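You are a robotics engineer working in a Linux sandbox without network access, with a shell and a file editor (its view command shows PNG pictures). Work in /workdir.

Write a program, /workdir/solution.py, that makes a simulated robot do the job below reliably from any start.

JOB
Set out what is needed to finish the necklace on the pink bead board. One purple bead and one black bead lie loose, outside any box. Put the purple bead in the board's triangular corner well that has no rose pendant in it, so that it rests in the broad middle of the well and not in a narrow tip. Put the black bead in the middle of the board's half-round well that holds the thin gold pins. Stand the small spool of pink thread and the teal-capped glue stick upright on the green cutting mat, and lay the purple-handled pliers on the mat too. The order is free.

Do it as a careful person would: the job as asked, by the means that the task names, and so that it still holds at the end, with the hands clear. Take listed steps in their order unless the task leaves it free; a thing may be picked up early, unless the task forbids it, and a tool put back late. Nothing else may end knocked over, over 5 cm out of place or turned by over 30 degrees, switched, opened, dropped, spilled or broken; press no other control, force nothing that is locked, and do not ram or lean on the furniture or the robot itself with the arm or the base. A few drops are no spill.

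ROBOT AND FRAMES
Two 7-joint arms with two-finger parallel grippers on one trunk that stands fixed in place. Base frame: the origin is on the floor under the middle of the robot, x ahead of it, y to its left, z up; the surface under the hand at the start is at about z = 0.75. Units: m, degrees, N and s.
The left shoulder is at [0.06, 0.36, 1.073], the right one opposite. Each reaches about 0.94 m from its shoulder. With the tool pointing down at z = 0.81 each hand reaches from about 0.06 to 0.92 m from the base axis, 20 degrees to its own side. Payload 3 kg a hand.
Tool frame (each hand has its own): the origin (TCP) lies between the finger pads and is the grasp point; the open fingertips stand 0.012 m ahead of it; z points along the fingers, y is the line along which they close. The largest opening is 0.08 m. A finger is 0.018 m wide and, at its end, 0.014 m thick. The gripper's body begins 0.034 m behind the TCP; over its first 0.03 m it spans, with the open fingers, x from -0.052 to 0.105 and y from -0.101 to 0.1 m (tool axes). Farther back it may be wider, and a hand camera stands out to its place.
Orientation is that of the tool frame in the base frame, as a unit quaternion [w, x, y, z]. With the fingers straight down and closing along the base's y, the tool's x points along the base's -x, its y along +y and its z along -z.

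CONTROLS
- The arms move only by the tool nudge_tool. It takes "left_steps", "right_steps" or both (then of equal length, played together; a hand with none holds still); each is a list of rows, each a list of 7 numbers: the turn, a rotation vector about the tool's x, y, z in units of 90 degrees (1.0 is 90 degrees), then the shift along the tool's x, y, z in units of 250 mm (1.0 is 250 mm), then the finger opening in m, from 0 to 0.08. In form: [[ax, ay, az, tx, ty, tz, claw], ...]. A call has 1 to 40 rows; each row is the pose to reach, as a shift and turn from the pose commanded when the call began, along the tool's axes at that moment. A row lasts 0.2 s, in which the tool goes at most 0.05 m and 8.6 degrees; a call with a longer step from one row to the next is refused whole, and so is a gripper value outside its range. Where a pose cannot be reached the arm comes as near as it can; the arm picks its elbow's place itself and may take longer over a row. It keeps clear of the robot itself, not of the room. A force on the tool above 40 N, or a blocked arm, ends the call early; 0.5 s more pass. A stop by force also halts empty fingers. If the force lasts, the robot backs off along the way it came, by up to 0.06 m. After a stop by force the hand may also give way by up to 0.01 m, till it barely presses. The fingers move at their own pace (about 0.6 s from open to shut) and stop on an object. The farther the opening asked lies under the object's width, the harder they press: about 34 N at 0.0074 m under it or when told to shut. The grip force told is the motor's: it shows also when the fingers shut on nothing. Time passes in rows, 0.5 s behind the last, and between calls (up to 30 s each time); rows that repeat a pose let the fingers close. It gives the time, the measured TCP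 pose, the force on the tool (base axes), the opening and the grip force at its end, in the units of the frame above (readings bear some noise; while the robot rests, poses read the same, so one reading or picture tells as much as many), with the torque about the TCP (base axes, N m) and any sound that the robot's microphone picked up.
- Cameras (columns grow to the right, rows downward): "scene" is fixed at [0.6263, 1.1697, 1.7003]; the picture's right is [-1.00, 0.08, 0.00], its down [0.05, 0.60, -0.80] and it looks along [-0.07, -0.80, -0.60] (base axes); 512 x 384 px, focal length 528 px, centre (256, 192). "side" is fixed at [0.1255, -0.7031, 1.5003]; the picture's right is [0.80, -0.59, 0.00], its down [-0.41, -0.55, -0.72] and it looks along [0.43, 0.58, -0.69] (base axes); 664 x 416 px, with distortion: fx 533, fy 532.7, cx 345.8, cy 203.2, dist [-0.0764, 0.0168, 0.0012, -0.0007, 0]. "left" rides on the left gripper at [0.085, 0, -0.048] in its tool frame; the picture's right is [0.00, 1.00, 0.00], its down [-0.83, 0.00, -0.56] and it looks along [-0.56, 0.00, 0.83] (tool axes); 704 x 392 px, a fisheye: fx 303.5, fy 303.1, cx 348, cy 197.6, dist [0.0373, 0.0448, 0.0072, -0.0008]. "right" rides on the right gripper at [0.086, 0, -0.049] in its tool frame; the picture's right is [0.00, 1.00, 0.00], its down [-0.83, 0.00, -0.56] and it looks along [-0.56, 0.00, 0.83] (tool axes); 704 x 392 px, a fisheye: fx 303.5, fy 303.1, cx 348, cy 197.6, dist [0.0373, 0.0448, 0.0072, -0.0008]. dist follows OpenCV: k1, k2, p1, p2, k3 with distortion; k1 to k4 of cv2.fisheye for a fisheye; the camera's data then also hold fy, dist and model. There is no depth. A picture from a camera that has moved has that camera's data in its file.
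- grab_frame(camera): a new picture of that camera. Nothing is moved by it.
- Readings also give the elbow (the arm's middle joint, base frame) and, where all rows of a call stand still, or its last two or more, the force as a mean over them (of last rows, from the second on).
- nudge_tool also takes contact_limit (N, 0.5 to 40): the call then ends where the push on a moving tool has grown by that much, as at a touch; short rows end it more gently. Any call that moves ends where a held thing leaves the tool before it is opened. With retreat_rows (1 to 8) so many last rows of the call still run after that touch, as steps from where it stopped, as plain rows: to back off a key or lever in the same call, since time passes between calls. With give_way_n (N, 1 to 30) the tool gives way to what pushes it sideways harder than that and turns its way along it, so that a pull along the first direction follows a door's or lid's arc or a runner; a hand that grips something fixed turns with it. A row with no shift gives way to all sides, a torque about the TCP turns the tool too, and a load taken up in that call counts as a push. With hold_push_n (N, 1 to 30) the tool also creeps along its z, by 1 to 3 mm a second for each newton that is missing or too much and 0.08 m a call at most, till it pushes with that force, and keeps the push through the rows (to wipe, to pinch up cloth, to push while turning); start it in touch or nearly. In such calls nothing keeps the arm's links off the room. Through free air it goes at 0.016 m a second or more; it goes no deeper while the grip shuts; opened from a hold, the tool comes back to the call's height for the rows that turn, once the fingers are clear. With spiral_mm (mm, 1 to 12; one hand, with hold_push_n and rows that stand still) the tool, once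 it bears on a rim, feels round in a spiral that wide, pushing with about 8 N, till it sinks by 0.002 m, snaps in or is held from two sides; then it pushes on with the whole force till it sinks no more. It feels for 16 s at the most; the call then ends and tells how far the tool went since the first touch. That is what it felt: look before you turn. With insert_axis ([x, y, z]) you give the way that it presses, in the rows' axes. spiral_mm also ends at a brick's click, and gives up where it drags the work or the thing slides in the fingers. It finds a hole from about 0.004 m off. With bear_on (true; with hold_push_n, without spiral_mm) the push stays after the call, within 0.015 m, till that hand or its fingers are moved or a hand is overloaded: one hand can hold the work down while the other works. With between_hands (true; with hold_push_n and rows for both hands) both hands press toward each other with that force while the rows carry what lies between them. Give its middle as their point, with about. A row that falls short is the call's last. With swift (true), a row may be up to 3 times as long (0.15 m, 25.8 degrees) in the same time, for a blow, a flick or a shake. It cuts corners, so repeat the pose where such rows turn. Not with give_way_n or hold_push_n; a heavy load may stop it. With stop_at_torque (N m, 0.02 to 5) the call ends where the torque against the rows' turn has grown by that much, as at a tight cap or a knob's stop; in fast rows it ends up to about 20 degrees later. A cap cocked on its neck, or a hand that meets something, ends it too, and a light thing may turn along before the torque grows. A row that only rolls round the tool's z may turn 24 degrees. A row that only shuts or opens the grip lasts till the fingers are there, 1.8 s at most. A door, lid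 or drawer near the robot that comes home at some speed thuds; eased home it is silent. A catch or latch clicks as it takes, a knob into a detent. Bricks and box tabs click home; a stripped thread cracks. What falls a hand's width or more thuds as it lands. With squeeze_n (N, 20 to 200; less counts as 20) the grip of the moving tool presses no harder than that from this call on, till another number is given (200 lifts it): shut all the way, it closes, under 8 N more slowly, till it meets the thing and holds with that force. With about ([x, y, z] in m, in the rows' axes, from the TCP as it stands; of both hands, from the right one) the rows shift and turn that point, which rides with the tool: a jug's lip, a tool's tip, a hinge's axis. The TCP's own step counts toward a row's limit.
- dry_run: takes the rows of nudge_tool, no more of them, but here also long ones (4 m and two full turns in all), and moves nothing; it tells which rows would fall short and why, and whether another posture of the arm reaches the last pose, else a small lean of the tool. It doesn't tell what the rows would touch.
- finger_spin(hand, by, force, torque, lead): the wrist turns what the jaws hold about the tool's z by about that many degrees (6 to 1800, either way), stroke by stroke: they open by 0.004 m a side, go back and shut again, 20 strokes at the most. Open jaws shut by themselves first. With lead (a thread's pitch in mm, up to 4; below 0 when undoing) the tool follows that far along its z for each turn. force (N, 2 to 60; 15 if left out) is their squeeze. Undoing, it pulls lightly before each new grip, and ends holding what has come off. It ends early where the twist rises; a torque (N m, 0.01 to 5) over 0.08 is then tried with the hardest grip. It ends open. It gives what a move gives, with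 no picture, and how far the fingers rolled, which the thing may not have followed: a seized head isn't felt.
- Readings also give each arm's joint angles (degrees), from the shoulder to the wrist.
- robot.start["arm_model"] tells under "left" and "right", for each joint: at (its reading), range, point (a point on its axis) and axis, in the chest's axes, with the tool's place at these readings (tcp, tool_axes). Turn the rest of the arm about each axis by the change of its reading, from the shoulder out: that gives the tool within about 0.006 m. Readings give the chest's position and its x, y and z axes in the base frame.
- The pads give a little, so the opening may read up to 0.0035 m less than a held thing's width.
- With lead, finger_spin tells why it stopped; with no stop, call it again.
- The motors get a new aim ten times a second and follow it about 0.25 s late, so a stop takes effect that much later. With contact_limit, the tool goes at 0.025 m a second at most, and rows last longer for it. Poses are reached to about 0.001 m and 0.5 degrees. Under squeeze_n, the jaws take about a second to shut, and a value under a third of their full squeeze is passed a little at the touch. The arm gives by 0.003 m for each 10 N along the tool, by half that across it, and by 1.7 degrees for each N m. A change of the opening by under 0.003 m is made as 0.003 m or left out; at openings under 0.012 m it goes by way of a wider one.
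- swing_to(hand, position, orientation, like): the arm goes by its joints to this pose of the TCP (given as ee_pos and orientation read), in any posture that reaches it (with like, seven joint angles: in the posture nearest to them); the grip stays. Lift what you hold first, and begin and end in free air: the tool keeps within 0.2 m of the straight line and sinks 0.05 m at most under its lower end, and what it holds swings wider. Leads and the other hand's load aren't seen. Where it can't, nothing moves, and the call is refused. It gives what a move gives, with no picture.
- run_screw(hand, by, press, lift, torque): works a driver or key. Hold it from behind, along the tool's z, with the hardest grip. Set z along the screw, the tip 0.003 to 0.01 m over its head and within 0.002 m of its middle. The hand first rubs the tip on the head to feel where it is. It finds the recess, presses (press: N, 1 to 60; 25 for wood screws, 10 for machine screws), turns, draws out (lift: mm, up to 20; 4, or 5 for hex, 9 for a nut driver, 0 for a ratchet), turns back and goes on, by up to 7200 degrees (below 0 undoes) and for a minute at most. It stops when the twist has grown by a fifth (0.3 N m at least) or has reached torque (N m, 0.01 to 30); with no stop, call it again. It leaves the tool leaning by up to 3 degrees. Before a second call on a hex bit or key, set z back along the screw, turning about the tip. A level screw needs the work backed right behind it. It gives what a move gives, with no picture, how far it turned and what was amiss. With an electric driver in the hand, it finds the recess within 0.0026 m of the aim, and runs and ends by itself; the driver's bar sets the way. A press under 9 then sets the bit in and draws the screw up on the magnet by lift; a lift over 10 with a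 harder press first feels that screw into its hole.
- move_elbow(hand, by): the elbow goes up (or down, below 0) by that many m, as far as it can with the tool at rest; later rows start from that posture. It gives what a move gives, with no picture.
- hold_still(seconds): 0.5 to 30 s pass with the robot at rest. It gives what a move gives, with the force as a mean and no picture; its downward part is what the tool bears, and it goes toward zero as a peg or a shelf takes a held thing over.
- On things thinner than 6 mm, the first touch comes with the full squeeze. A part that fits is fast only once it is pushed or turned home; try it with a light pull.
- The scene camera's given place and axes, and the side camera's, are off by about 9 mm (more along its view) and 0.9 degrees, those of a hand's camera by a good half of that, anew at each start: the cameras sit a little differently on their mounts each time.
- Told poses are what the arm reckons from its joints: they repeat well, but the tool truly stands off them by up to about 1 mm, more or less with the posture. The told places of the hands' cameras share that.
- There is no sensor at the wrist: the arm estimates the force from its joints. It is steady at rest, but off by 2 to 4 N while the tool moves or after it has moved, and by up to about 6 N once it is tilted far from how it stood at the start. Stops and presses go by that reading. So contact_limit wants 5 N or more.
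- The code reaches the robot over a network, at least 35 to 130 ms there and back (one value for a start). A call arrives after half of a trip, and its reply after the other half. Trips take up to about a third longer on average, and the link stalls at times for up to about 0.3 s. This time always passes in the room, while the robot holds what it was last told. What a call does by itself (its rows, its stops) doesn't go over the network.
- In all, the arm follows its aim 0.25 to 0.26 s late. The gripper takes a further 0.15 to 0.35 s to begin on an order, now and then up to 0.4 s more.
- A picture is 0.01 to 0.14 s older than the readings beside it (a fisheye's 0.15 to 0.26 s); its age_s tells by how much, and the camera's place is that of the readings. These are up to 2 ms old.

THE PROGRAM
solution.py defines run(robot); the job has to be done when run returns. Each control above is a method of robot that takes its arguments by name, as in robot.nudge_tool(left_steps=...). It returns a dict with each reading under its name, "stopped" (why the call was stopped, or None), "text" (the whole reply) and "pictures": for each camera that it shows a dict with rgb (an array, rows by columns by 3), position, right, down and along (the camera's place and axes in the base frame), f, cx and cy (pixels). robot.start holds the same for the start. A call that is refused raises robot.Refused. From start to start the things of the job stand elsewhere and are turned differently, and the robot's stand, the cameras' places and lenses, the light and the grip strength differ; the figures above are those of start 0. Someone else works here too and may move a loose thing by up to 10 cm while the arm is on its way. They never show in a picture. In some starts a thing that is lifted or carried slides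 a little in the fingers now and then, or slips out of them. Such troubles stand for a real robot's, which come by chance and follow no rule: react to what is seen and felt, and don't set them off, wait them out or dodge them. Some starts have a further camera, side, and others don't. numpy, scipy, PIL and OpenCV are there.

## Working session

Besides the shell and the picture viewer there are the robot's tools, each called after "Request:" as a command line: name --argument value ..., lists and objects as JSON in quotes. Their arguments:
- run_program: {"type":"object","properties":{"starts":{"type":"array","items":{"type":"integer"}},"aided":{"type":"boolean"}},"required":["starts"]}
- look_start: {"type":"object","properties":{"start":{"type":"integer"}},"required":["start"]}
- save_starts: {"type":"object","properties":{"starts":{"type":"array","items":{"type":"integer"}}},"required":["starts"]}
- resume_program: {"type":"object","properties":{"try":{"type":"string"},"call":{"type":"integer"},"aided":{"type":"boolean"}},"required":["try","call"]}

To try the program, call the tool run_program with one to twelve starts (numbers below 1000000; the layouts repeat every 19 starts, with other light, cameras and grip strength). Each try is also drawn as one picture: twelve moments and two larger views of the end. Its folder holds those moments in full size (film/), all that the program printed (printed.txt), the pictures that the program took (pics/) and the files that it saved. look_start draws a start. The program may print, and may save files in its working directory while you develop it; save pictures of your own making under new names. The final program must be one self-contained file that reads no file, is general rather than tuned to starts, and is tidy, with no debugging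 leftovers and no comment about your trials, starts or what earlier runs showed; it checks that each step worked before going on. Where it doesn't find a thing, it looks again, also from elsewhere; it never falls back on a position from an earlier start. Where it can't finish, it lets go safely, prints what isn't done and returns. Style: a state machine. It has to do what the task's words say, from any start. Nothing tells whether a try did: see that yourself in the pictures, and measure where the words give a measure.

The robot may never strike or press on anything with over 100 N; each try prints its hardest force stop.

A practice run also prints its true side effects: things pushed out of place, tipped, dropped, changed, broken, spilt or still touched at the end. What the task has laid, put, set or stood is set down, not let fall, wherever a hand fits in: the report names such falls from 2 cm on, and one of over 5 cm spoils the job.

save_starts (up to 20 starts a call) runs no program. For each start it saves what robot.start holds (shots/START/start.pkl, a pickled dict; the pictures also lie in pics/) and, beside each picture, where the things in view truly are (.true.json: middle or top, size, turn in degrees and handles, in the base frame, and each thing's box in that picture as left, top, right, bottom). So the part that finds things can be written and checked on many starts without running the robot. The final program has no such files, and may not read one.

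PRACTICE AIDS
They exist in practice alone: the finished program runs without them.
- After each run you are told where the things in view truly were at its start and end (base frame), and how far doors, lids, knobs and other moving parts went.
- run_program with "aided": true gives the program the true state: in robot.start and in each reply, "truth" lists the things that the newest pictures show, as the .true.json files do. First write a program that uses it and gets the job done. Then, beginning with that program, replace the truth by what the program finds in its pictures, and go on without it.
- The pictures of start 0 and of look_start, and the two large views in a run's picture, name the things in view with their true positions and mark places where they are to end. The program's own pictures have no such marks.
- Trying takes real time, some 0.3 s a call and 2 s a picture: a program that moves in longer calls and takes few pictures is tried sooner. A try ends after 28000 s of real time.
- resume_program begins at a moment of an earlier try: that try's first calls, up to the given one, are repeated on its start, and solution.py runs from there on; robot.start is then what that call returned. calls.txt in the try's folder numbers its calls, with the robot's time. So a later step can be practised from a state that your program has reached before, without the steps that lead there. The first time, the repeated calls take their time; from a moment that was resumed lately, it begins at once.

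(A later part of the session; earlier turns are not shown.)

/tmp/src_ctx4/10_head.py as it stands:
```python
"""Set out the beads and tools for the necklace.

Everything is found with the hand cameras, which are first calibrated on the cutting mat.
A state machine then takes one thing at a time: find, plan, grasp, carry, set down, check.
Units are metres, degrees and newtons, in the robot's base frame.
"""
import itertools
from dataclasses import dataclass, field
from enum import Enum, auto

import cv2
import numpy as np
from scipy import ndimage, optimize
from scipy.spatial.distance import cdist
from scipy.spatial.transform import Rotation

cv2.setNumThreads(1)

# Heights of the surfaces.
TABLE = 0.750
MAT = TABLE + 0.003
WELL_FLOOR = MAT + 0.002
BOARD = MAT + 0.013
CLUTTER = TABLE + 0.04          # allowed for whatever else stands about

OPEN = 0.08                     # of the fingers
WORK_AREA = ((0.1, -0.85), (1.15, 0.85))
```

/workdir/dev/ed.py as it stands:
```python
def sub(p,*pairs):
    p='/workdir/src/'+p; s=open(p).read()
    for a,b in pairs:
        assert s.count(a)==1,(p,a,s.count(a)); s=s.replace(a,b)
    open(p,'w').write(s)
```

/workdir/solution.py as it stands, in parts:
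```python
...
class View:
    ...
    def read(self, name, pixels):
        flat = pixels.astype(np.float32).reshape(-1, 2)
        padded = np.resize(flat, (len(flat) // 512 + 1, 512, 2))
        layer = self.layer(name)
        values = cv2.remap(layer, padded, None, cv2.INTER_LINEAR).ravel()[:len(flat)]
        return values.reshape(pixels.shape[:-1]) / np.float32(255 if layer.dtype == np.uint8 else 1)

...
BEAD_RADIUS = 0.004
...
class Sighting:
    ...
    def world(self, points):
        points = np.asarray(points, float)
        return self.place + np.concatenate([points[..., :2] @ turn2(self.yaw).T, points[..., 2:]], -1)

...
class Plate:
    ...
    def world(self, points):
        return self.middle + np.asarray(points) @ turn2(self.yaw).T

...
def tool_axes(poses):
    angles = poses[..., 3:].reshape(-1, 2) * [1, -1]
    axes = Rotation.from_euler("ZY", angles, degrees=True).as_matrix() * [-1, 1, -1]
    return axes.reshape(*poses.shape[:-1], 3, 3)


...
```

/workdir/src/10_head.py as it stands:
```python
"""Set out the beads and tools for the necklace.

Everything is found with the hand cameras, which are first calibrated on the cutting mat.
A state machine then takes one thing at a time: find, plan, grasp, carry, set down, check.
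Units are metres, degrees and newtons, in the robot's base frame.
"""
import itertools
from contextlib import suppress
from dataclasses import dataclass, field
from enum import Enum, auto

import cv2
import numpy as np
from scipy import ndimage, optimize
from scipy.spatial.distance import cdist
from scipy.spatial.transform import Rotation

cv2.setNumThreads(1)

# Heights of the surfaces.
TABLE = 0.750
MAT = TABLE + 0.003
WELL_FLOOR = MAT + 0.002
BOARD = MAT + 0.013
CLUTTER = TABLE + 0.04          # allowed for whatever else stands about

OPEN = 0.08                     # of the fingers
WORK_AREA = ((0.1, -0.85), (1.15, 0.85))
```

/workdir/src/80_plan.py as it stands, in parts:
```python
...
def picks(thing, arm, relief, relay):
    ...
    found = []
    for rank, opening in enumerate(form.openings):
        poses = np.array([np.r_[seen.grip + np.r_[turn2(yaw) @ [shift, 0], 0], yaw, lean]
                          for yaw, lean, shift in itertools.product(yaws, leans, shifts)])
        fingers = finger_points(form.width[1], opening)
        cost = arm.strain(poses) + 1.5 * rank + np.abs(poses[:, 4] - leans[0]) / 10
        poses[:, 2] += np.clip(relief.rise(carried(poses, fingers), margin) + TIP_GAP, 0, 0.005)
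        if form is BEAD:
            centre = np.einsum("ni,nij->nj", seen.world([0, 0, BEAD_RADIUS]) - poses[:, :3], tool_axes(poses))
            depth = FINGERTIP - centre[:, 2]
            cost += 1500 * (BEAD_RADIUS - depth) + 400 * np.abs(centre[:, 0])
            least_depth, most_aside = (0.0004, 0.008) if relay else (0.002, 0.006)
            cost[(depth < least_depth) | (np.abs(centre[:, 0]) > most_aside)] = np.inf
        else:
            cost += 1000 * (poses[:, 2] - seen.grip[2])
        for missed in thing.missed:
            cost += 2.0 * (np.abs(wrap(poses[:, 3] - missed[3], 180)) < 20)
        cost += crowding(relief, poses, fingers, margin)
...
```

```bash
cd /workdir && cat src/20_geom.py src/25_colour.py src/30_cam.py src/40_forms.py
```

```text
# ---------------------------------------------------------------- geometry

def wrap(angle, period=360.0):
    return (angle + period / 2) % period - period / 2


def heading(vector):
    return float(np.degrees(np.arctan2(vector[1], vector[0])))


def turn2(angle):
    c, s = np.cos(np.radians(angle)), np.sin(np.radians(angle))
    return np.array([[c, -s], [s, c]])


def at_height(xy, z):
    xy = np.asarray(xy, float)[..., :2]
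    return np.concatenate([xy, np.broadcast_to(z, xy.shape[:-1])[..., None]], -1)


def distance(a, b):
    """Distance in the plane of the table."""
    return float(np.linalg.norm(np.asarray(a)[:2] - np.asarray(b)[:2]))


def ring(radius, count):
    angles = np.arange(count) * 2 * np.pi / count
    return radius * np.stack([np.cos(angles), np.sin(angles)], -1)


def disc(radius, step):
    line = np.arange(-(radius // step), radius // step + 1) * step
    points = np.stack(np.meshgrid(line, line), -1).reshape(-1, 2)
    return points[np.linalg.norm(points, axis=1) <= radius]


def block(step, *ranges):
    """Points that fill a box given by one (low, high) pair for each axis."""
    lines = [np.linspace(a, b, int(np.ceil((b - a) / step)) + 1) for a, b in ranges]
    return np.stack(np.meshgrid(*lines, indexing="ij"), -1).reshape(-1, len(ranges))


def blur(image, sigma):
    return cv2.GaussianBlur(np.asarray(image, np.float32), (0, 0), sigma)


def ramp(value, low, high):
    """A soft threshold: 0 at low, 1 at high."""
    return np.clip((value - low) / (high - low), 0, 1)


class Grid:
    """A top-down raster; rows run along x and columns along y."""

    def __init__(self, low, high, cell):
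        self.low, self.cell = np.asarray(low, float)[:2], cell
        self.shape = tuple(np.round((np.asarray(high)[:2] - self.low) / cell).astype(int) + 1)
        self.points = self.place(np.moveaxis(np.indices(self.shape), 0, -1))

    @classmethod
    def around(cls, middle, radius, cell):
        middle = np.asarray(middle)[:2]
        return cls(middle - radius, middle + radius, cell)

    def place(self, index):
        return self.low + np.asarray(index) * self.cell

    def index(self, points):
        index = np.round((np.asarray(points)[..., :2] - self.low) / self.cell).astype(int)
        return tuple(np.clip(index[..., axis], 0, self.shape[axis] - 1) for axis in (0, 1))


# ---------------------------------------------------------------- colours

WOOD_TINT = (0.21, -0.30)       # log(red / green) and log(blue / green) of the table
MOUNT_SPREAD = np.array([0.005, 0.005, 0.01, 0.01, 0.01, 0.01])


def colour_layers(rgb, seen):
    """Brightness, tints and soft colour classes (as bytes) of a colour-balanced picture."""
    def tints(sigma):
        soft = blur(rgb, sigma) + 4.0
        return np.log(soft[..., 0] / soft[..., 1]), np.log(soft[..., 2] / soft[..., 1]), soft.mean(2)

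    def morph(image, operation, size):
        return cv2.morphologyEx(image, operation, np.ones((size, size), np.uint8))

    red, blue, level = tints(0.7)
    calm_red, calm_blue, calm_level = tints(1.2)
    unshaded = ramp(calm_level / morph(calm_level, cv2.MORPH_CLOSE, 21), 0.62, 0.72)
    wood = (ramp(calm_red, 0.07, 0.11) * ramp(calm_red, 0.36, 0.31) * unshaded * ramp(calm_level, 40, 65)
            * ramp(calm_blue + 0.5 * calm_red, -0.06, -0.10) * ramp(calm_blue, -0.56, -0.48))
    mat = (ramp(calm_red, -0.06, -0.11) * ramp(calm_red, -0.62, -0.52)
           * ramp(calm_blue, 0.04, -0.01) * ramp(calm_blue, -0.36, -0.28))
    pink = ramp(red, 0.16, 0.26) * ramp(blue, -0.14, -0.07) * ramp(blue - 0.4 * red, 0.06, 0.0)
    white = (ramp(red, -0.11, -0.04) * ramp(red, 0.22, 0.15) * ramp(blue, -0.21, -0.13)
             * ramp(blue, 0.16, 0.10) * ramp(level, 70, 100))
    wood, mat = morph(wood, cv2.MORPH_OPEN, 5), morph(mat, cv2.MORPH_OPEN, 5)
    classes = {
        "seen": 1,
        "wood": wood,
        "mat": mat,
        "bare": morph(wood + mat, cv2.MORPH_CLOSE, 5),
        "pink": pink,
        "white": white,
        "board": np.maximum(pink, white * ramp(level, 170, 210)),
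        "thread": pink * ramp(red, 0.30, 0.45),
        "teal": ramp(red, -0.36, -0.60) * ramp(blue, -0.14, -0.05) * ramp(blue, 0.30, 0.20),
        "cool": ramp(red, 0.05, -0.25),
        "purple": ramp(blue - 0.3 * red, -0.05, 0.12) * ramp(red, -0.05, 0.08),
        "shade": ramp(level / morph(level, cv2.MORPH_CLOSE, 31), 0.85, 0.60),
    }
    layers = {name: (255 * np.minimum(value, 1) * seen).astype(np.uint8) for name, value in classes.items()}
    return dict(layers, level=level, red=red, blue=blue)


# ---------------------------------------------------------------- hand cameras

class Camera:
    """What has been learnt about one hand camera: its mounting error and its colour cast."""

    def __init__(self):
        self.error = np.zeros(6)
        self.gain = np.ones(3, np.float32)

    def balance(self, views):
        """Set the colour gains so that the wood of the table gets its nominal tint."""
        rgb = np.concatenate([v.rgb[20:270:4, 120:-120:4].reshape(-1, 3) for v in views]) + 1.0
        red, blue = np.log(rgb[:, 0] / rgb[:, 1]), np.log(rgb[:, 2] / rgb[:, 1])
        wood = (red > 0.03) & (blue < -0.12) & (rgb[:, 1] > 70) & (rgb[:, 0] < 245)
        if wood.sum() > 500:
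            self.gain = np.exp([WOOD_TINT[0] - np.median(red[wood]), 0,
                                WOOD_TINT[1] - np.median(blue[wood])]).astype(np.float32)
        for view in views:
            view.forget()

    def calibrate(self, views):
        """Fit the mounting error so that rays to the same marks meet; tell whether they do."""
        marks = [view.marks() for view in views]
        origins = np.array([view.told_origin for view in views])
        axes = np.array([view.told_axes for view in views])

        def sight(error, index, rays):
            rays = rays @ Rotation.from_rotvec(error[3:]).as_matrix().T
            rays = np.einsum("...ij,...j->...i", axes[index], rays)
            origin = origins[index] + axes[index] @ error[:3]
            slope = rays[:, :2] / rays[:, 2:]
            return origin[..., :2] + slope * (TABLE - origin[..., 2:]), slope

        def pair_up(error, gate):
            places = [sight(error, i, mark[0])[0] for i, mark in enumerate(marks)]
            found = []
            for i, j in itertools.combinations(range(len(views)), 2):
                if min(len(places[i]), len(places[j])) < 2:
                    continue
                unlike = cdist(marks[i][1], marks[j][1])
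                apart = cdist(places[i], places[j])
                unlike[apart > gate] = 1e4
                best = unlike.argmin(1)
                first, second = np.partition(unlike, 1, axis=1)[:, :2].T
                mutual = unlike.argmin(0)[best] == np.arange(len(best))
                keep = np.flatnonzero(mutual & (first < 230) & (first < 0.7 * second))
                found.append((np.full(len(keep), i), marks[i][0][keep], np.full(len(keep), j),
                              marks[j][0][best[keep]], marks[i][2][keep]))
            return [np.concatenate(column) for column in zip(*found)]

        def misses(error, i, rays_i, j, rays_j, heights):
            (a, slope_a), (b, slope_b) = sight(error, i, rays_i), sight(error, j, rays_j)
            gap, slope = a - b, slope_a - slope_b
            height = -(gap * slope).sum(1) / np.maximum((slope * slope).sum(1), 1e-6)
            height = np.clip(height, heights[:, 0] - TABLE, heights[:, 1] - TABLE)
            return gap + slope * height[:, None]

        def fit(error, pairs, scales):
            def residuals(e):
                return np.r_[misses(e, *pairs).ravel(), 0.001 * e / MOUNT_SPREAD]
            for scale in scales:
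                result = optimize.least_squares(residuals, error, loss="cauchy", f_scale=scale,
                                                x_scale=MOUNT_SPREAD)
                error = result.x
            return result

        pairs = pair_up(np.zeros(6), 0.04)
        if not pairs or len(pairs[0]) < 30:
            return False
        trials = [fit(np.array([0, 0, along, 0, 0, 0]), pairs, (0.003, 0.001))
                  for along in (-0.012, 0.0, 0.012)]
        error = min(trials, key=lambda trial: trial.cost).x
        pairs = pair_up(error, 0.012)
        self.error = fit(error, pairs, (0.001,)).x
        agreeing = np.linalg.norm(misses(self.error, *pairs), axis=1) < 0.0015
        return agreeing.sum() >= 80 and agreeing.mean() > 0.3


class View:
    """One fisheye picture with its corrected pose and its colour classes."""

    def __init__(self, picture, camera):
        self.rgb, self.camera = np.asarray(picture["rgb"]), camera
        self.told_origin = np.asarray(picture["position"], float)
        self.told_axes = np.array([picture[k] for k in ("right", "down", "along")], float).T
        self.focal = np.array([picture["f"], picture.get("fy", picture["f"])])
        self.centre = np.array([picture["cx"], picture["cy"]])
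        self.lens = np.r_[np.asarray(picture.get("dist", np.zeros(4)))[:4][::-1], 1.0]
        self.layers = {}

    def forget(self):
        """Drop the colour classes; they are worked out again when needed."""
        self.layers = {}

    @property
    def origin(self):
        return self.told_origin + self.told_axes @ self.camera.error[:3]

    @property
    def axes(self):
        return self.told_axes @ Rotation.from_rotvec(self.camera.error[3:]).as_matrix()

    def pixels(self, points):
        local = (np.asarray(points) - self.origin) @ self.axes
        off_axis = np.maximum(np.hypot(local[..., 0], local[..., 1]), 1e-9)
        angle = np.minimum(np.arctan2(off_axis, local[..., 2]), 1.5)
        stretch = angle * np.polyval(self.lens, angle * angle) / off_axis
        return local[..., :2] * stretch[..., None] * self.focal + self.centre

    def rays(self, pixels):
        """Unit rays through pixels, in the camera's own axes."""
        flat = (np.asarray(pixels, float) - self.centre) / self.focal
        bent = np.maximum(np.linalg.norm(flat, axis=-1, keepdims=True), 1e-9)
        angle = bent
        for _ in range(30):
            angle = (angle + bent / np.polyval(self.lens, angle * angle)) / 2
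        return np.concatenate([flat / bent * np.sin(angle), np.cos(angle)], -1)

    def ground(self, pixels, z):
        rays = self.rays(pixels) @ self.axes.T
        return self.origin + rays * (z - self.origin[2]) / np.minimum(rays[..., 2:], -0.05)

    def sample(self, name, points):
        """A layer's values where the points appear; 0 outside the picture."""
        return self.read(name, self.pixels(points))

    def read(self, name, pixels):
        flat = pixels.astype(np.float32).reshape(-1, 2)
        padded = np.resize(flat, (len(flat) // 512 + 1, 512, 2))
        layer = self.layer(name)
        values = cv2.remap(layer, padded, None, cv2.INTER_LINEAR).ravel()[:len(flat)]
        return values.reshape(pixels.shape[:-1]) / np.float32(255 if layer.dtype == np.uint8 else 1)

    def shows(self, points, slant=55):
        return (self.sample("seen", points) > 0.9) & (self.slant(points) < slant)

    def slant(self, points):
        """How far from the vertical the camera looks at the points."""
        offset = np.asarray(points) - self.origin
        return np.degrees(np.arctan2(np.hypot(offset[..., 0], offset[..., 1]), -offset[..., 2]))

    def layer(self, name):
        if not self.layers:
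            self.layers = colour_layers(self.rgb * self.camera.gain, self.unobstructed())
        return self.layers[name]

    def unobstructed(self):
        """The part of the picture that lies within the lens and is not hidden by the open hand."""
        rows, columns = np.indices(self.rgb.shape[:2])
        across = np.abs(columns - self.centre[0]) / self.focal[0]
        down = (rows - self.centre[1]) / self.focal[1]
        fingers = (down > 0.21) & (across > 0.24)
        return (np.hypot(across, down) < 1.12) & (down < 0.52) & ~fingers

    def marks(self):
        """Distinct marks near the table: their rays, descriptors and possible heights."""
        grid = Grid.around(self.origin, 0.36, 0.001)
        points = at_height(grid.points, MAT)
        grey = cv2.createCLAHE(2.0, (6, 6)).apply(
            np.clip(self.sample("level", points), 0, 255).astype(np.uint8))
        usable = ndimage.binary_erosion(self.shows(points), iterations=6)
        sift = cv2.SIFT_create(2000, contrastThreshold=0.015)
        keys, descriptors = sift.detectAndCompute(grey, usable.astype(np.uint8))
        if not keys:
            return np.zeros((0, 3)), np.zeros((0, 128)), np.zeros((0, 2))
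        places = at_height(grid.place([key.pt[::-1] for key in keys]), MAT)
        heights = np.tile([TABLE, TABLE + 0.03], (len(keys), 1))
        for name, z in (("wood", TABLE), ("mat", MAT)):
            heights[blur(self.sample(name, points), 5)[grid.index(places)] > 0.9] = z
        self.forget()
        return self.rays(self.pixels(places)), descriptors, heights


# ---------------------------------------------------------------- shapes of the things

@dataclass(eq=False)
class Form:
    """One way in which a thing rests. Points are in its own frame, from the surface up."""
    key: tuple                  # colour class, height and size of the patch that gives it away
    body: np.ndarray            # points on its surface
    grip: tuple                 # TCP along its x, and above the surface
    openings: tuple             # of the fingers on the way down, the better one first
    width: tuple                # least and most that the fingers read when they hold it
    squeeze: float = 20
    pattern: tuple = ()         # (colour class, weight, points) as seen from above
    side: tuple = ()            # likewise, as seen by the camera of the hand that holds it
    round: bool = True
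    righting: tuple = ()        # for a fallen thing: turns after which it comes to stand

    @property
    def height(self):
        return self.body[:, 2].max()


def upright_body(radius, height):
    return np.concatenate([at_height(np.r_[ring(radius, 16), ring(radius / 2, 6)], z)
                           for z in np.linspace(0, height, int(height / 0.008) + 2)])


def lying_body(radius, length):
    return upright_body(radius, length)[:, ::-1] + [-length / 2, 0, radius]


def far_rim(radius, z):
    """The half of a circle away from the camera; a round pattern's x points at the camera."""
    points = ring(radius, 32)
    return at_height(points[points[:, 0] < 0.1 * radius], z)


def near_arcs(radius, *heights):
    """Parts of circles that face the camera."""
    points = ring(radius, 32)
    return np.concatenate([at_height(points[points[:, 0] > 0.75 * radius], z) for z in heights])


def flanks(span, half_y, z):
    """Two lines along x, on either side of the axis."""
    return np.concatenate([block(0.004, span, (y, y), (z, z)) for y in (-half_y, half_y)])


def outline(half_x, half_y, step):
    points = block(step, (-half_x, half_x), (-half_y, half_y))
    return points[np.isclose(np.abs(points), [half_x, half_y]).any(1)]


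def pliers_form(spread):
    """The pliers with their handles spread by an angle; x runs from the handles to the jaws."""
    def both_halves(points, z=0.008):
        opened = (points - PLIERS_PIVOT) @ turn2(-spread / 2).T + PLIERS_PIVOT
        return at_height(np.r_[opened, opened * [1, -1]], z)

    def handle(*offsets):
        x = np.linspace(-0.046, 0.046, 12)
        y = np.interp(x, (-0.01, 0.02, 0.05), (0.0207, 0.019, 0.0155))
        return np.concatenate([np.c_[x, y + offset] for offset in offsets])

    jaw = block(0.005, (0.055, 0.122), (-0.012, 0.012))
    half = np.r_[handle(-0.007, 0.007), handle(0) - [0.005, 0], jaw]
    grip = 0.038 + 0.0004 * spread
    span = 0.05 + 0.00068 * spread
    return Form(
        key=("purple", 0.008, 0.03), round=False, squeeze=40,
        body=np.concatenate([both_halves(half, z) for z in (0, 0.008, 0.017)]),
        grip=(grip, 0.0145), openings=tuple(min(span + play, OPEN) for play in (0.022, 0.014)),
        width=(0.030, span + 0.008),
        pattern=(("purple", 0.85, both_halves(handle(-0.004, 0.004))),
                 ("purple", -0.7, both_halves(handle(-0.0105, 0.0105))),
                 ("purple", -0.3, both_halves(block(0.112, (-0.055, 0.057), (0.016, 0.02)))),
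                 ("shade", 0.15, both_halves(block(0.005, (0.07, 0.11), (-0.005, 0))))))


BEAD_RADIUS = 0.004
PLIERS_PIVOT = np.array([0.084, 0])

BEAD = Form(key=(None, BEAD_RADIUS, 0.004), body=upright_body(BEAD_RADIUS, 2 * BEAD_RADIUS),
            grip=(0, 0.012), openings=(0.022, 0.015), width=(0.004, 0.0092))
GLUE_UPRIGHT = Form(
    key=("teal", 0.097, 0.012), body=upright_body(0.0125, 0.097),
    grip=(0, 0.068), openings=(0.06, 0.04), width=(0.020, 0.028),
    pattern=(("teal", 0.5, at_height(disc(0.009, 0.003), 0.097)),
             ("teal", 0.5, at_height(ring(0.011, 24), 0.097)),
             ("teal", -1, far_rim(0.0145, 0.097))),
    side=(("cool", 0.6, near_arcs(0.0125, 0.0645, 0.0675)),
          ("cool", -0.6, near_arcs(0.0125, 0.053, 0.057, 0.061)),
          ("cool", 0.4, near_arcs(0.0125, 0.0195, 0.021)),
          ("cool", -0.4, near_arcs(0.0125, 0.004, 0.010, 0.0165, 0.024, 0.028))))
GLUE_FALLEN = Form(
    key=("teal", 0.0125, 0.012), body=lying_body(0.0125, 0.097), round=False, righting=(90,),
    grip=(0.018, 0.016), openings=(0.05, 0.038), width=(0.020, 0.028), squeeze=30,
    pattern=(("teal", 0.7, block(0.003, (0.017, 0.047), (-0.005, 0.005), (0.024, 0.024))),
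             ("teal", -0.4, block(0.003, (0.009, 0.013), (-0.005, 0.005), (0.024, 0.024))),
             ("teal", -0.8, flanks((0.018, 0.046), 0.0145, 0.0125)),
             ("white", 0.3, block(0.005, (-0.045, 0.012), (-0.007, 0.007), (0.022, 0.022))),
             ("white", -0.3, flanks((-0.045, 0.012), 0.0155, 0.0125))))
SPOOL_UPRIGHT = Form(
    key=("white", 0.043, 0.014), body=upright_body(0.014, 0.043),
    grip=(0, 0.026), openings=(0.056, 0.04), width=(0.012, 0.030),
    pattern=(("white", 0.7, at_height(np.r_[ring(0.007, 12), ring(0.0123, 24)], 0.043)),
             ("white", -0.7, far_rim(0.016, 0.043)),
             ("white", -0.3, at_height(disc(0.0016, 0.001), 0.043)),
             ("thread", 0.3, block(0.003, (0.009, 0.009), (-0.005, 0.005), (0.008, 0.014)))))
SPOOL_FALLEN = Form(
    key=("thread", 0.014, 0.012), body=lying_body(0.014, 0.043), round=False, righting=(90, 81, 72),
    grip=(0.003, 0.017), openings=(0.05, 0.038), width=(0.012, 0.030),
    pattern=(("thread", 0.8, at_height(block(0.004, (-0.012, 0.012), (-0.008, 0.008)), 0.018)),
             ("thread", -1, at_height(outline(0.024, 0.015, 0.004), 0.014)),
             ("white", 0.2, at_height(list(itertools.product((-0.02, 0.02), (-0.008, 0, 0.008))),
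                                      0.02))))
PLIERS = tuple(pliers_form(spread) for spread in range(0, 41, 5))


@dataclass(eq=False)
class Sighting:
    """Where a thing rests: a point of the surface under it, and its turn."""
    form: Form
    place: np.ndarray
    yaw: float = 0.0
    score: float = 0.0

    def world(self, points):
        points = np.asarray(points, float)
        return self.place + np.concatenate([points[..., :2] @ turn2(self.yaw).T, points[..., 2:]], -1)

    @property
    def body(self):
        return self.world(self.form.body)

    @property
    def grip(self):
        return self.world([self.form.grip[0], 0, self.form.grip[1]])

    def agreement(self, other, slack=1.0):
        """From 1 down to 0.7 as two sightings part in place or turn; 0 beyond that."""
        if self.form.key != other.form.key or abs(self.place[2] - other.place[2]) > 0.006:
            return 0.0
        apart = max(distance(self.grip, other.grip) / (0.004 if self.form.round else 0.007),
                    abs(wrap(self.yaw - other.yaw, 180)) / 8) / slack
        return 1 - 0.3 * apart if apart < 1 else 0.0


@dataclass(eq=False)
class Thing:
    name: str
    forms: tuple
    colour: str = None          # of a bead
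    well: str = None            # where a bead belongs
    seen: Sighting = None
    done: bool = False
    tries: int = 0
    dropped: bool = False
    missed: list = field(default_factory=list)      # poses at which a grasp has failed
    unreached: list = field(default_factory=list)   # poses to which it could not be carried
```

```bash
cd /workdir && cat src/50_find.py src/60_bench.py; cat dev/build.py
```

```text
# ---------------------------------------------------------------- finding things

def peaks(view, name, z, size):
    """Places at height z where a patch of a colour class and of about that size shows."""
    sigma = max(0.5 * size * view.focal[0] / max(view.origin[2] - z, 0.05), 0.6)
    soft = blur(view.layer(name), sigma) / 255
    window = np.ones((2 * int(2 * sigma) + 3,) * 2, np.uint8)
    rows, columns = np.nonzero((soft == cv2.dilate(soft, window)) & (soft > 0.12))
    order = np.argsort(-soft[rows, columns])
    places = view.ground(np.c_[columns, rows][order], z)
    places, chosen = places[view.shows(places)], []
    while len(places) and len(chosen) < 200:
        chosen.append(places[0])
        places = places[np.linalg.norm(places - places[0], axis=1) > 1.5 * size]
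    return chosen


def pattern_scores(view, pattern, poses, surface):
    """How well a pattern fits at each pose (x, y, yaw): 1 at best, 0 or less if not at all."""
    cos, sin = np.cos(np.radians(poses[:, 2:])), np.sin(np.radians(poses[:, 2:]))
    total = 0
    for name, weight, points in pattern:
        x = poses[:, :1] + cos * points[:, 0] - sin * points[:, 1]
        y = poses[:, 1:2] + sin * points[:, 0] + cos * points[:, 1]
        pixels = view.pixels(at_height(np.stack([x, y], -1), surface + points[:, 2]))
        seen = view.read("seen", pixels).sum(1)
        total += weight * view.read(name, pixels).sum(1) / np.maximum(seen, 0.7 * len(points))
    return total


def climb(score, pose, stages):
    """Search ever finer grids round a pose; a stage is (reach, step, turn, turn step)."""
    best = 0.0
    for reach, step, turn, turn_step in stages:
        turns = np.arange(-turn, turn + 1e-9, turn_step)
        poses = pose + np.concatenate([at_height(disc(reach, step), t) for t in turns])
        scores = np.concatenate([score(poses[i:i + 2000]) for i in range(0, len(poses), 2000)])
        best, pose = scores.max(), poses[scores.argmax()]
        near = (scores > best - 0.004) & (np.abs(poses[:, 2] - pose[2]) <= 2 * turn_step)
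        pose = poses[near].mean(0)
        if best < 0.25:
            break
    return pose, float(best)


def match_pattern(view, form, seed, surface):
    def score(poses):
        return pattern_scores(view, form.pattern, poses, surface)

    if form.round:
        start = np.r_[seed[:2], heading(view.origin - seed)]
        stages = ((0.02, 0.002, 0, 1), (0.003, 0.0005, 0, 1))
    else:
        start = np.r_[seed[:2], 0]
        stages = ((0.044, 0.004, 180, 10), (0.006, 0.002, 10, 2.5), (0.002, 0.0005, 3, 1))
    pose, best = climb(score, start, stages)
    return Sighting(form, at_height(pose, surface), 0.0 if form.round else wrap(pose[2]), best)


def match_bead(view, colour, seed, surface):
    """Centre a ball's outline near the seed, and rate its colour, size and roundness."""
    z = surface + BEAD_RADIUS
    ray = at_height(seed, z) - view.origin
    across = np.cross(ray, [1, 0, 0])
    plane = np.array([across, np.cross(ray, across)])
    plane /= np.linalg.norm(plane, axis=1, keepdims=True)

    def tones(poses, offsets):
        pixels = view.pixels(at_height(poses, z)[:, None] + offsets @ plane)
        red, blue = view.read("red", pixels), view.read("blue", pixels)
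        return np.log(view.read("level", pixels) + 4), red, blue - 0.3 * red

    def contrast(inner, outer):
        darker, bluer = outer[0] - inner[0], inner[2] - outer[2]
        return darker if colour == "black" else 2 * bluer + 0.3 * darker

    def edge(poses):
        steps = contrast(tones(poses, ring(0.003, 20)), tones(poses, ring(0.005, 20)))
        return 0.3 + np.clip(steps, -0.2, 0.7).mean(1)

    pose, _ = climb(edge, at_height(seed, 0), ((0.004, 0.001, 0, 1), (0.001, 0.00025, 0, 1)))
    inside = [np.median(tone) for tone in tones(pose[None], disc(0.003, 0.00075))]
    around = tones(pose[None], ring(0.0062, 20))
    if colour == "black":
        # On the bright board it stands out more, and it mirrors the pink.
        stands_out, reddest = (0.75, 0.6) if surface > MAT else (0.5, 0.35)
        shape = ramp(contrast(inside, around), stands_out / 4, stands_out).mean()
        tint = (ramp(inside[2], 0.06, -0.02) * ramp(inside[1], -0.26, -0.16)
                * ramp(inside[1], reddest + 0.1, reddest))
    else:
        shape = ramp(contrast(inside, around), 0.10, 0.45).mean()
        tint = ramp(inside[2], -0.12, 0.02) * ramp(inside[1], -0.02, 0.08)
    whole = view.shows(at_height(pose[:2] + ring(0.007, 8), z)).all()
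    pixels = view.pixels(at_height(pose[:2] + np.r_[ring(0.011, 16), ring(0.016, 16)], surface))
    grounds = ("board", "mat") if surface > MAT else ("wood", "mat")
    loose = ramp(sum(view.read(name, pixels).mean() for name in grounds), 0.25, 0.6)
    return Sighting(BEAD, at_height(pose, surface), 0.0, float(shape * tint * whole * loose))


def match_resting_bead(view, colour, seed, bench):
    """Sightings of a bead near a seed; on the board, one view leaves open how high it rests."""
    surface = min(bench.surface(seed), WELL_FLOOR)
    low = match_bead(view, colour, view.ground(view.pixels(seed), surface + BEAD_RADIUS), surface)
    if surface < WELL_FLOOR:
        return [low]
    centre = view.ground(view.pixels(low.world([0, 0, BEAD_RADIUS])), BOARD + BEAD_RADIUS)
    return [Sighting(BEAD, place, 0.0, low.score * (1 if bench.surface(place) == place[2] else 0.95))
            for place in (low.place, at_height(centre, BOARD))]


def match_forms(view, forms, seed, surface):
    """The form that fits best near a seed, out of several that look alike."""
    found = []
    for form in forms:
        found.append(match_pattern(view, form, seed, surface))
        if not 0.25 < found[-1].score < 0.88:
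            break
    return max(found, key=lambda sighting: sighting.score)


def sightings(thing, view, bench, near=None, radius=None):
    """Every place in one view where the thing may be, optionally only near a point."""
    found = []
    for (name, height, size), forms in itertools.groupby(thing.forms, lambda form: form.key):
        forms = list(forms)
        name = name or ("shade" if thing.colour == "black" else thing.colour)
        seeds = [seed for seed in peaks(view, name, TABLE + height, size)
                 if seed[0] > bench.edge and (near is None or distance(seed, near) < radius + 4 * size)]
        if thing.colour:
            found += [s for seed in seeds for s in match_resting_bead(view, thing.colour, seed, bench)]
            continue
        found += [match_forms(view, forms, seed, bench.surface(seed))
                  for seed in [seed for seed in seeds if bench.surface(seed) <= MAT][:8]]
        if thing.dropped:
            found += [match_forms(view, forms, seed, BOARD)
                      for seed in [seed for seed in seeds if bench.surface(seed) > MAT][:4]]
    return [s for s in found if s.score > 0.4 and (near is None or distance(s.place, near) < radius)]


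def best_sighting(thing, views, bench, near=None, radius=None, allowed=lambda sighting: True):
    """The sighting that the views agree on best, or None."""
    lists = [[s for s in sightings(thing, view, bench, near, radius) if allowed(s)] for view in views]
    best, best_support = None, 0.3
    for sighting in itertools.chain(*lists):
        key = sighting.world([0, 0, sighting.form.key[1]])
        votes = [max((other.score * sighting.agreement(other, 1.5) for other in found), default=0.0)
                 for view, found in zip(views, lists) if view.shows(key)]
        support = sum(votes) / (len(votes) + 0.5) + 0.1 * sighting.score
        confirmed = np.count_nonzero(votes) >= min(len(votes), 2)
        if confirmed and sighting.score > 0.55 and support > best_support:
            best, best_support = sighting, support
    return best

# ---------------------------------------------------------------- the mat and the board

# In the board's own frame: x runs from the arch of its grooves to their open end.
BOARD_HALF = np.array([0.161, 0.1195])
RAISED_HALF = np.array([0.149, 0.110])          # a low flange runs round this part
CORNER_WELL = np.array([-0.122, 0.085])         # broad middle; mirrored in y for the other one
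PENDANT = np.array([-0.135, 0.074])             # likewise mirrored
PIN_WELL = np.array([-0.053, 0.0])
ARCH_CENTRE, NECKLACE_RADIUS, PIN_WELL_RADIUS = np.array([-0.031, 0.0]), 0.092, 0.048


@dataclass
class Plate:
    """A flat rectangle: the mat or the board."""
    middle: np.ndarray
    yaw: float
    half: np.ndarray

    def local(self, points):
        return (np.asarray(points)[..., :2] - self.middle) @ turn2(self.yaw)

    def world(self, points):
        return self.middle + np.asarray(points) @ turn2(self.yaw).T

    def depth(self, points):
        """How far inside the outline points lie."""
        return (self.half - np.abs(self.local(points))).min(-1)


def fuse(views, name, points, slant=55):
    """A layer's mean at points over the views that show them."""
    total = count = 0
    for view in views:
        shown = view.shows(points, slant)
        total, count = total + view.sample(name, points) * shown, count + shown
    return total / np.maximum(count, 1)


def largest_plate(views, name, z):
    grid = Grid(*WORK_AREA, 0.003)
    mask = ndimage.binary_opening(fuse(views, name, at_height(grid.points, z)) > 0.4, iterations=2)
    labels, count = ndimage.label(ndimage.binary_closing(mask, iterations=2))
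    if not count:
        return None
    cells = np.argwhere(labels == np.bincount(labels[labels > 0]).argmax())
    middle, size, angle = cv2.minAreaRect(cells.astype(np.float32))
    if size[0] < size[1]:
        size, angle = size[::-1], angle + 90
    return Plate(grid.place(middle), wrap(angle, 180), (np.array(size) + 1) * grid.cell / 2)


def find_mat(views):
    """The mat, its outline fitted to where green meets wood."""
    guess = largest_plate(views, "mat", MAT)
    if not guess or guess.half.min() < 0.08:
        return None
    grid = Grid.around(guess.middle, guess.half.max() + 0.02, 0.0015)
    green, wood = (ndimage.binary_dilation(fuse(views, name, at_height(grid.points, MAT), 45) > 0.5,
                                           iterations=3) for name in ("mat", "wood"))
    border = grid.points[green & wood & (np.abs(guess.depth(grid.points)) < 0.01)]
    start = np.r_[guess.middle, guess.yaw, guess.half]
    fit = optimize.least_squares(
        lambda p: np.r_[Plate(p[:2], p[2], p[3:]).depth(border), (p - start) * [1, 1, 0.01, 1, 1]],
        start, loss="soft_l1", f_scale=0.002).x
    return Plate(fit[:2], fit[2], fit[3:] + 0.001)


def find_table_edge(views, mat):
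    """The x of the table's near edge: the sharpest step in brightness in front of the mat."""
    grid = Grid((0.15, -0.45), (mat.middle[0] - mat.half.min() - 0.05, 0.45), 0.003)
    level = np.median(fuse(views, "level", at_height(grid.points, TABLE)), axis=1)
    steps = (level[3:] - level[:-3]) * (level[:-3] > 0)
    return grid.place([steps.argmax() + 1.5, 0])[0]


def fit_board(views, guess, reach):
    """Fit the board's outline near a guess; None where the views don't bear it out."""
    inner, outer = outline(*(BOARD_HALF - 0.002), 0.008), outline(*(BOARD_HALF + 0.002), 0.008)
    grid = Grid.around(guess.middle, 0.21 + reach, 0.001)
    points = at_height(grid.points, WELL_FLOOR)
    known = np.any([view.shows(points, 50) for view in views], axis=0)
    image = blur((fuse(views, "board", points, 50) - 0.5) * known, 0.8)

    def score(poses):
        turns = np.array([turn2(yaw) for yaw in poses[:, 2]])
        inside, outside = (image[grid.index(poses[:, None, :2] + np.einsum("nij,kj->nki", turns, p))]
                           for p in (inner, outer))
        return (inside.mean(1) - outside.mean(1)) / shown

    shown = known[grid.index(guess.world(inner))].mean()
    if shown < 0.3:
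        return None
    pose, best = climb(score, np.r_[guess.middle, guess.yaw],
                       ((reach, 0.002, 4, 1), (0.003, 0.0005, 1, 0.25)))
    return Plate(pose[:2], pose[2], BOARD_HALF) if best > 0.55 else None


def find_board(views):
    """The board, with its arch told from its open end by the necklace that lies in it."""
    guess = largest_plate(views, "board", WELL_FLOOR)
    board = guess and fit_board(views, Plate(guess.middle, guess.yaw, BOARD_HALF), 0.02)
    if not board:
        return None
    arch = ring(1, 80)
    arch = arch[arch[:, 0] < -0.3]

    def necklace(end):
        inner, middle, outer = (fuse(views, "pink", at_height(board.world(
            (ARCH_CENTRE + arch * (NECKLACE_RADIUS + offset)) * end), BOARD))
            for offset in (-0.008, 0, 0.008))
        return (np.minimum(inner, outer) - middle).mean()

    board.yaw = wrap(board.yaw + 180 * (necklace(-1) > necklace(1)))
    return board


def pendant_side(views, board):
    """The sign of the pendant's y on the board, or 0 if the views leave it open.

    The pendant roughens the smooth rim that it overlaps and is warmer in tint than a well.
    """
    rim = block(0.002, (-0.1465, -0.1415), (0.058, 0.094))
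    floor = CORNER_WELL + [-0.004, -0.006] + disc(0.008, 0.001)
    votes = []
    for view in views:
        rims, floors = (at_height(board.world([points, points * [1, -1]]), z)
                        for points, z in ((rim, BOARD), (floor, BOARD + 0.006)))
        if view.shows(rims, 45).all():
            left, right = view.sample("level", rims).std(1) / 7 - view.sample("blue", floors).mean(1) / 0.04
            votes.append(left - right)
    return int(np.sign(np.median(votes))) if votes and abs(np.median(votes)) > 0.4 else 0


class Relief:
    """A map of how high everything on the table reaches."""

    def __init__(self, grid, heights):
        self.grid, self.widened = grid, {0: heights.astype(np.float32)}

    def rise(self, points, margin):
        """How far each set of points has to be raised to clear all that is within the margin."""
        cells = round(margin / self.grid.cell)
        if cells not in self.widened:
            kernel = cv2.getStructuringElement(cv2.MORPH_ELLIPSE, (2 * cells + 1,) * 2)
            self.widened[cells] = cv2.dilate(self.widened[0], kernel)
        return (self.widened[cells][self.grid.index(points)] - points[..., 2]).max(-1)


class Bench:
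    """The table's edge, the mat, the board, and which parts of table and mat are bare."""

    def __init__(self, edge, mat, board, pendant):
        self.edge, self.mat, self.board, self.pendant = edge, mat, board, pendant
        self.grid = Grid(*WORK_AREA, 0.002)
        self.bare = self.grid.points[..., 0] < edge + 0.01

    def well(self, name):
        """The middle of a well's floor."""
        middle = PIN_WELL if name == "pins" else CORNER_WELL * [1, -self.pendant]
        return at_height(self.board.world(middle), WELL_FLOOR)

    def on_raised_part(self, points):
        return (np.abs(self.board.local(points)) < RAISED_HALF).all(-1)

    def in_pin_well(self, points):
        offset = self.board.local(points) - ARCH_CENTRE
        return (np.linalg.norm(offset, axis=-1) < PIN_WELL_RADIUS) & (offset[..., 0] < 0)

    def surface(self, point):
        """The height on which a small thing rests at a point."""
        if self.in_pin_well(point) or distance(point, self.well("corner")) < 0.02:
            return WELL_FLOOR
        if self.board.depth(point) > 0:
            return BOARD if self.on_raised_part(point) else WELL_FLOOR
        return MAT if self.mat.depth(point) > 0 else TABLE

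    def footprint(self, sighting, margin=0.0):
        """The cells that a thing covers."""
        points = (sighting.body[:, None, :2] + ring(margin, 8)).reshape(-1, 2)
        hull = cv2.convexHull(np.column_stack(self.grid.index(points)[::-1]).astype(np.int32))
        return cv2.fillConvexPoly(np.zeros(self.grid.shape, np.uint8), hull, 1) > 0

    def chart(self, views, sightings):
        """Note where the views show bare wood or mat, or one of the things."""
        points = at_height(self.grid.points, TABLE + 0.002)
        for view in views:
            self.bare |= view.shows(points) & (view.sample("bare", points) > 0.5)
        for sighting in sightings:
            self.bare |= self.footprint(sighting, 0.007)

    def relief(self, sightings):
        """The heights of the surfaces, of the clutter on them, and of the given things."""
        points = self.grid.points
        heights = np.where(self.mat.depth(points) > 0, MAT, TABLE)
        clutter = ndimage.binary_opening(~self.bare)
        heights[clutter] = np.where(self.board.depth(points[clutter]) > -0.012, WELL_FLOOR, CLUTTER)

        local = self.board.local(points)
        from_arch = np.hypot(np.minimum(local[..., 0] - ARCH_CENTRE[0], 0), local[..., 1])
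        raised = self.on_raised_part(points)
        heights[self.board.depth(points) > 0] = WELL_FLOOR
        heights[raised] = BOARD
        heights[raised & (from_arch < NECKLACE_RADIUS + 0.005)] = BOARD + BEAD_RADIUS
        heights[np.linalg.norm(local - PENDANT * [1, self.pendant], axis=-1) < 0.026] = BOARD + 0.007
        heights[self.in_pin_well(points)] = WELL_FLOOR + 0.0015

        for sighting in sightings:
            heights = np.maximum(heights, self.footprint(sighting) * sighting.body[:, 2].max())
        return Relief(self.grid, heights)
import glob,sys
s=''.join(open(f).read() for f in sorted(glob.glob('/workdir/src/*.py')))
if 'final' not in sys.argv:
    t=open('/workdir/dev/debug_tail.py').read()
    if len(sys.argv)>1: t=t.replace('_HOOK = None','_HOOK = '+sys.argv[1])
    s+=t
compile(s,'solution.py','exec'); open('/workdir/solution.py','w').write(s); print(len(s.splitlines()),'lines')
```

```bash
cd /workdir && cp -r src /tmp/src_ctx5 && awk 'length > 108 {print FILENAME": "FNR": "length}' src/*.py; python -m pyflakes --version 2>&1 | head -1; cd dev && python build.py final && python - <<'E'
import ast,re
s=open('/workdir/solution.py').read()
t=ast.parse(s)
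names=set()
for n in ast.walk(t):
    if isinstance(n,(ast.FunctionDef,ast.ClassDef)): names.add(n.name)
for n in t.body:
    if isinstance(n,ast.Assign):
        for x in ast.walk(n.targets[0]):
            if isinstance(x,ast.Name): names.add(x.id)
    if isinstance(n,(ast.Import,ast.ImportFrom)):
        for a in n.names: names.add(a.asname or a.name)
for n in sorted(names):
    c=len(re.findall(r'\b'+n+r'\b',s))
    if c<2: print(n,c)
E
```

```text
src/80_plan.py: 69: 110
python3.13: No module named pyflakes
1557 lines
approach 1
choose 1
finish 1
lift 1
put_back 1
review 1
set_down 1
survey 1
```

```bash
cd /workdir; ls runs/017_start57; ls runs/017_start57/film | head -20
```

```text
bench.pkl
calls.txt
film
film.png
log.txt
pics
printed.txt
solution.py
v001.pkl
v002.pkl
v003.pkl
v004.pkl
v005.pkl
v006.pkl
v007.pkl
v008.pkl
v009.pkl
v010.pkl
v011.pkl
v012.pkl
v013.pkl
v014.pkl
v015.pkl
v016.pkl
v017.pkl
v018.pkl
v019.pkl
v020.pkl
v021.pkl
v022.pkl
v023.pkl
v024.pkl
v025.pkl
v026.pkl
v027.pkl
v028.pkl
v029.pkl
v030.pkl
v031.pkl
v032.pkl
v033.pkl
v034.pkl
v035.pkl
v036.pkl
v037.pkl
v038.pkl
v039.pkl
v040.pkl
v041.pkl
v042.pkl
v043.pkl
v044.pkl
v045.pkl
v046.pkl
v047.pkl
v048.pkl
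v049.pkl
v050.pkl
v051.pkl
v052.pkl
v053.pkl
v054.pkl
v055.pkl
v056.pkl
v057.pkl
v058.pkl
v059.pkl
v060.pkl
v061.pkl
00_0s.png
01_27s.png
02_53s.png
03_91s.png
04_107s.png
05_136s.png
06_164s.png
07_211s.png
08_254s.png
09_315s.png
10_376s.png
11_442s.png
```

```bash
cd /workdir && python - <<'E'
import sys; sys.path.insert(0,'dev')
from ed import sub
sub('80_plan.py',
('''            centre = np.einsum("ni,nij->nj", seen.world([0, 0, BEAD_RADIUS]) - poses[:, :3], tool_axes(poses))
''','''            offsets = seen.world([0, 0, BEAD_RADIUS]) - poses[:, :3]
            centre = np.einsum("ni,nij->nj", offsets, tool_axes(poses))
'''))
E
cd dev && python build.py final && cd .. && python - <<'E'
import re
s=open('solution.py').read()
for m in re.finditer(r'\n+# -{10,}.*\n+',s):
    g=m.group(0); print(len(g)-len(g.lstrip('\n'))-1, g.strip()[-30:])
print(re.findall(r'\n{4,}.{20}',s))
import collections
print(collections.Counter(min(len(l)//5*5,110) for l in s.splitlines() if len(l)>=95))
E
tail -c 120 src/10_head.py | cat -A | tail -5
```

```text
1558 lines
2 --------------------- geometry
2 ---------------------- colours
2 ----------------- hand cameras
2 --------- shapes of the things
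2 --------------- finding things
1 -------- the mat and the board
2 --------------------- the arms
2 --------------------- planning
2 ---------------------- the job
[]
Counter({95: 50, 100: 30, 105: 8})
 whatever else stands about$
$
OPEN = 0.08                     # of the fingers$
WORK_AREA = ((0.1, -0.85), (1.15, 0.85))$
$
```

```bash
cd /workdir && sed -i '1i\\' src/60_bench.py && head -4 src/60_bench.py && cd dev && python build.py final && grep -n "truth\|pickle\|open(" /workdir/solution.py
```

```text
# ---------------------------------------------------------------- the mat and the board

1559 lines
```

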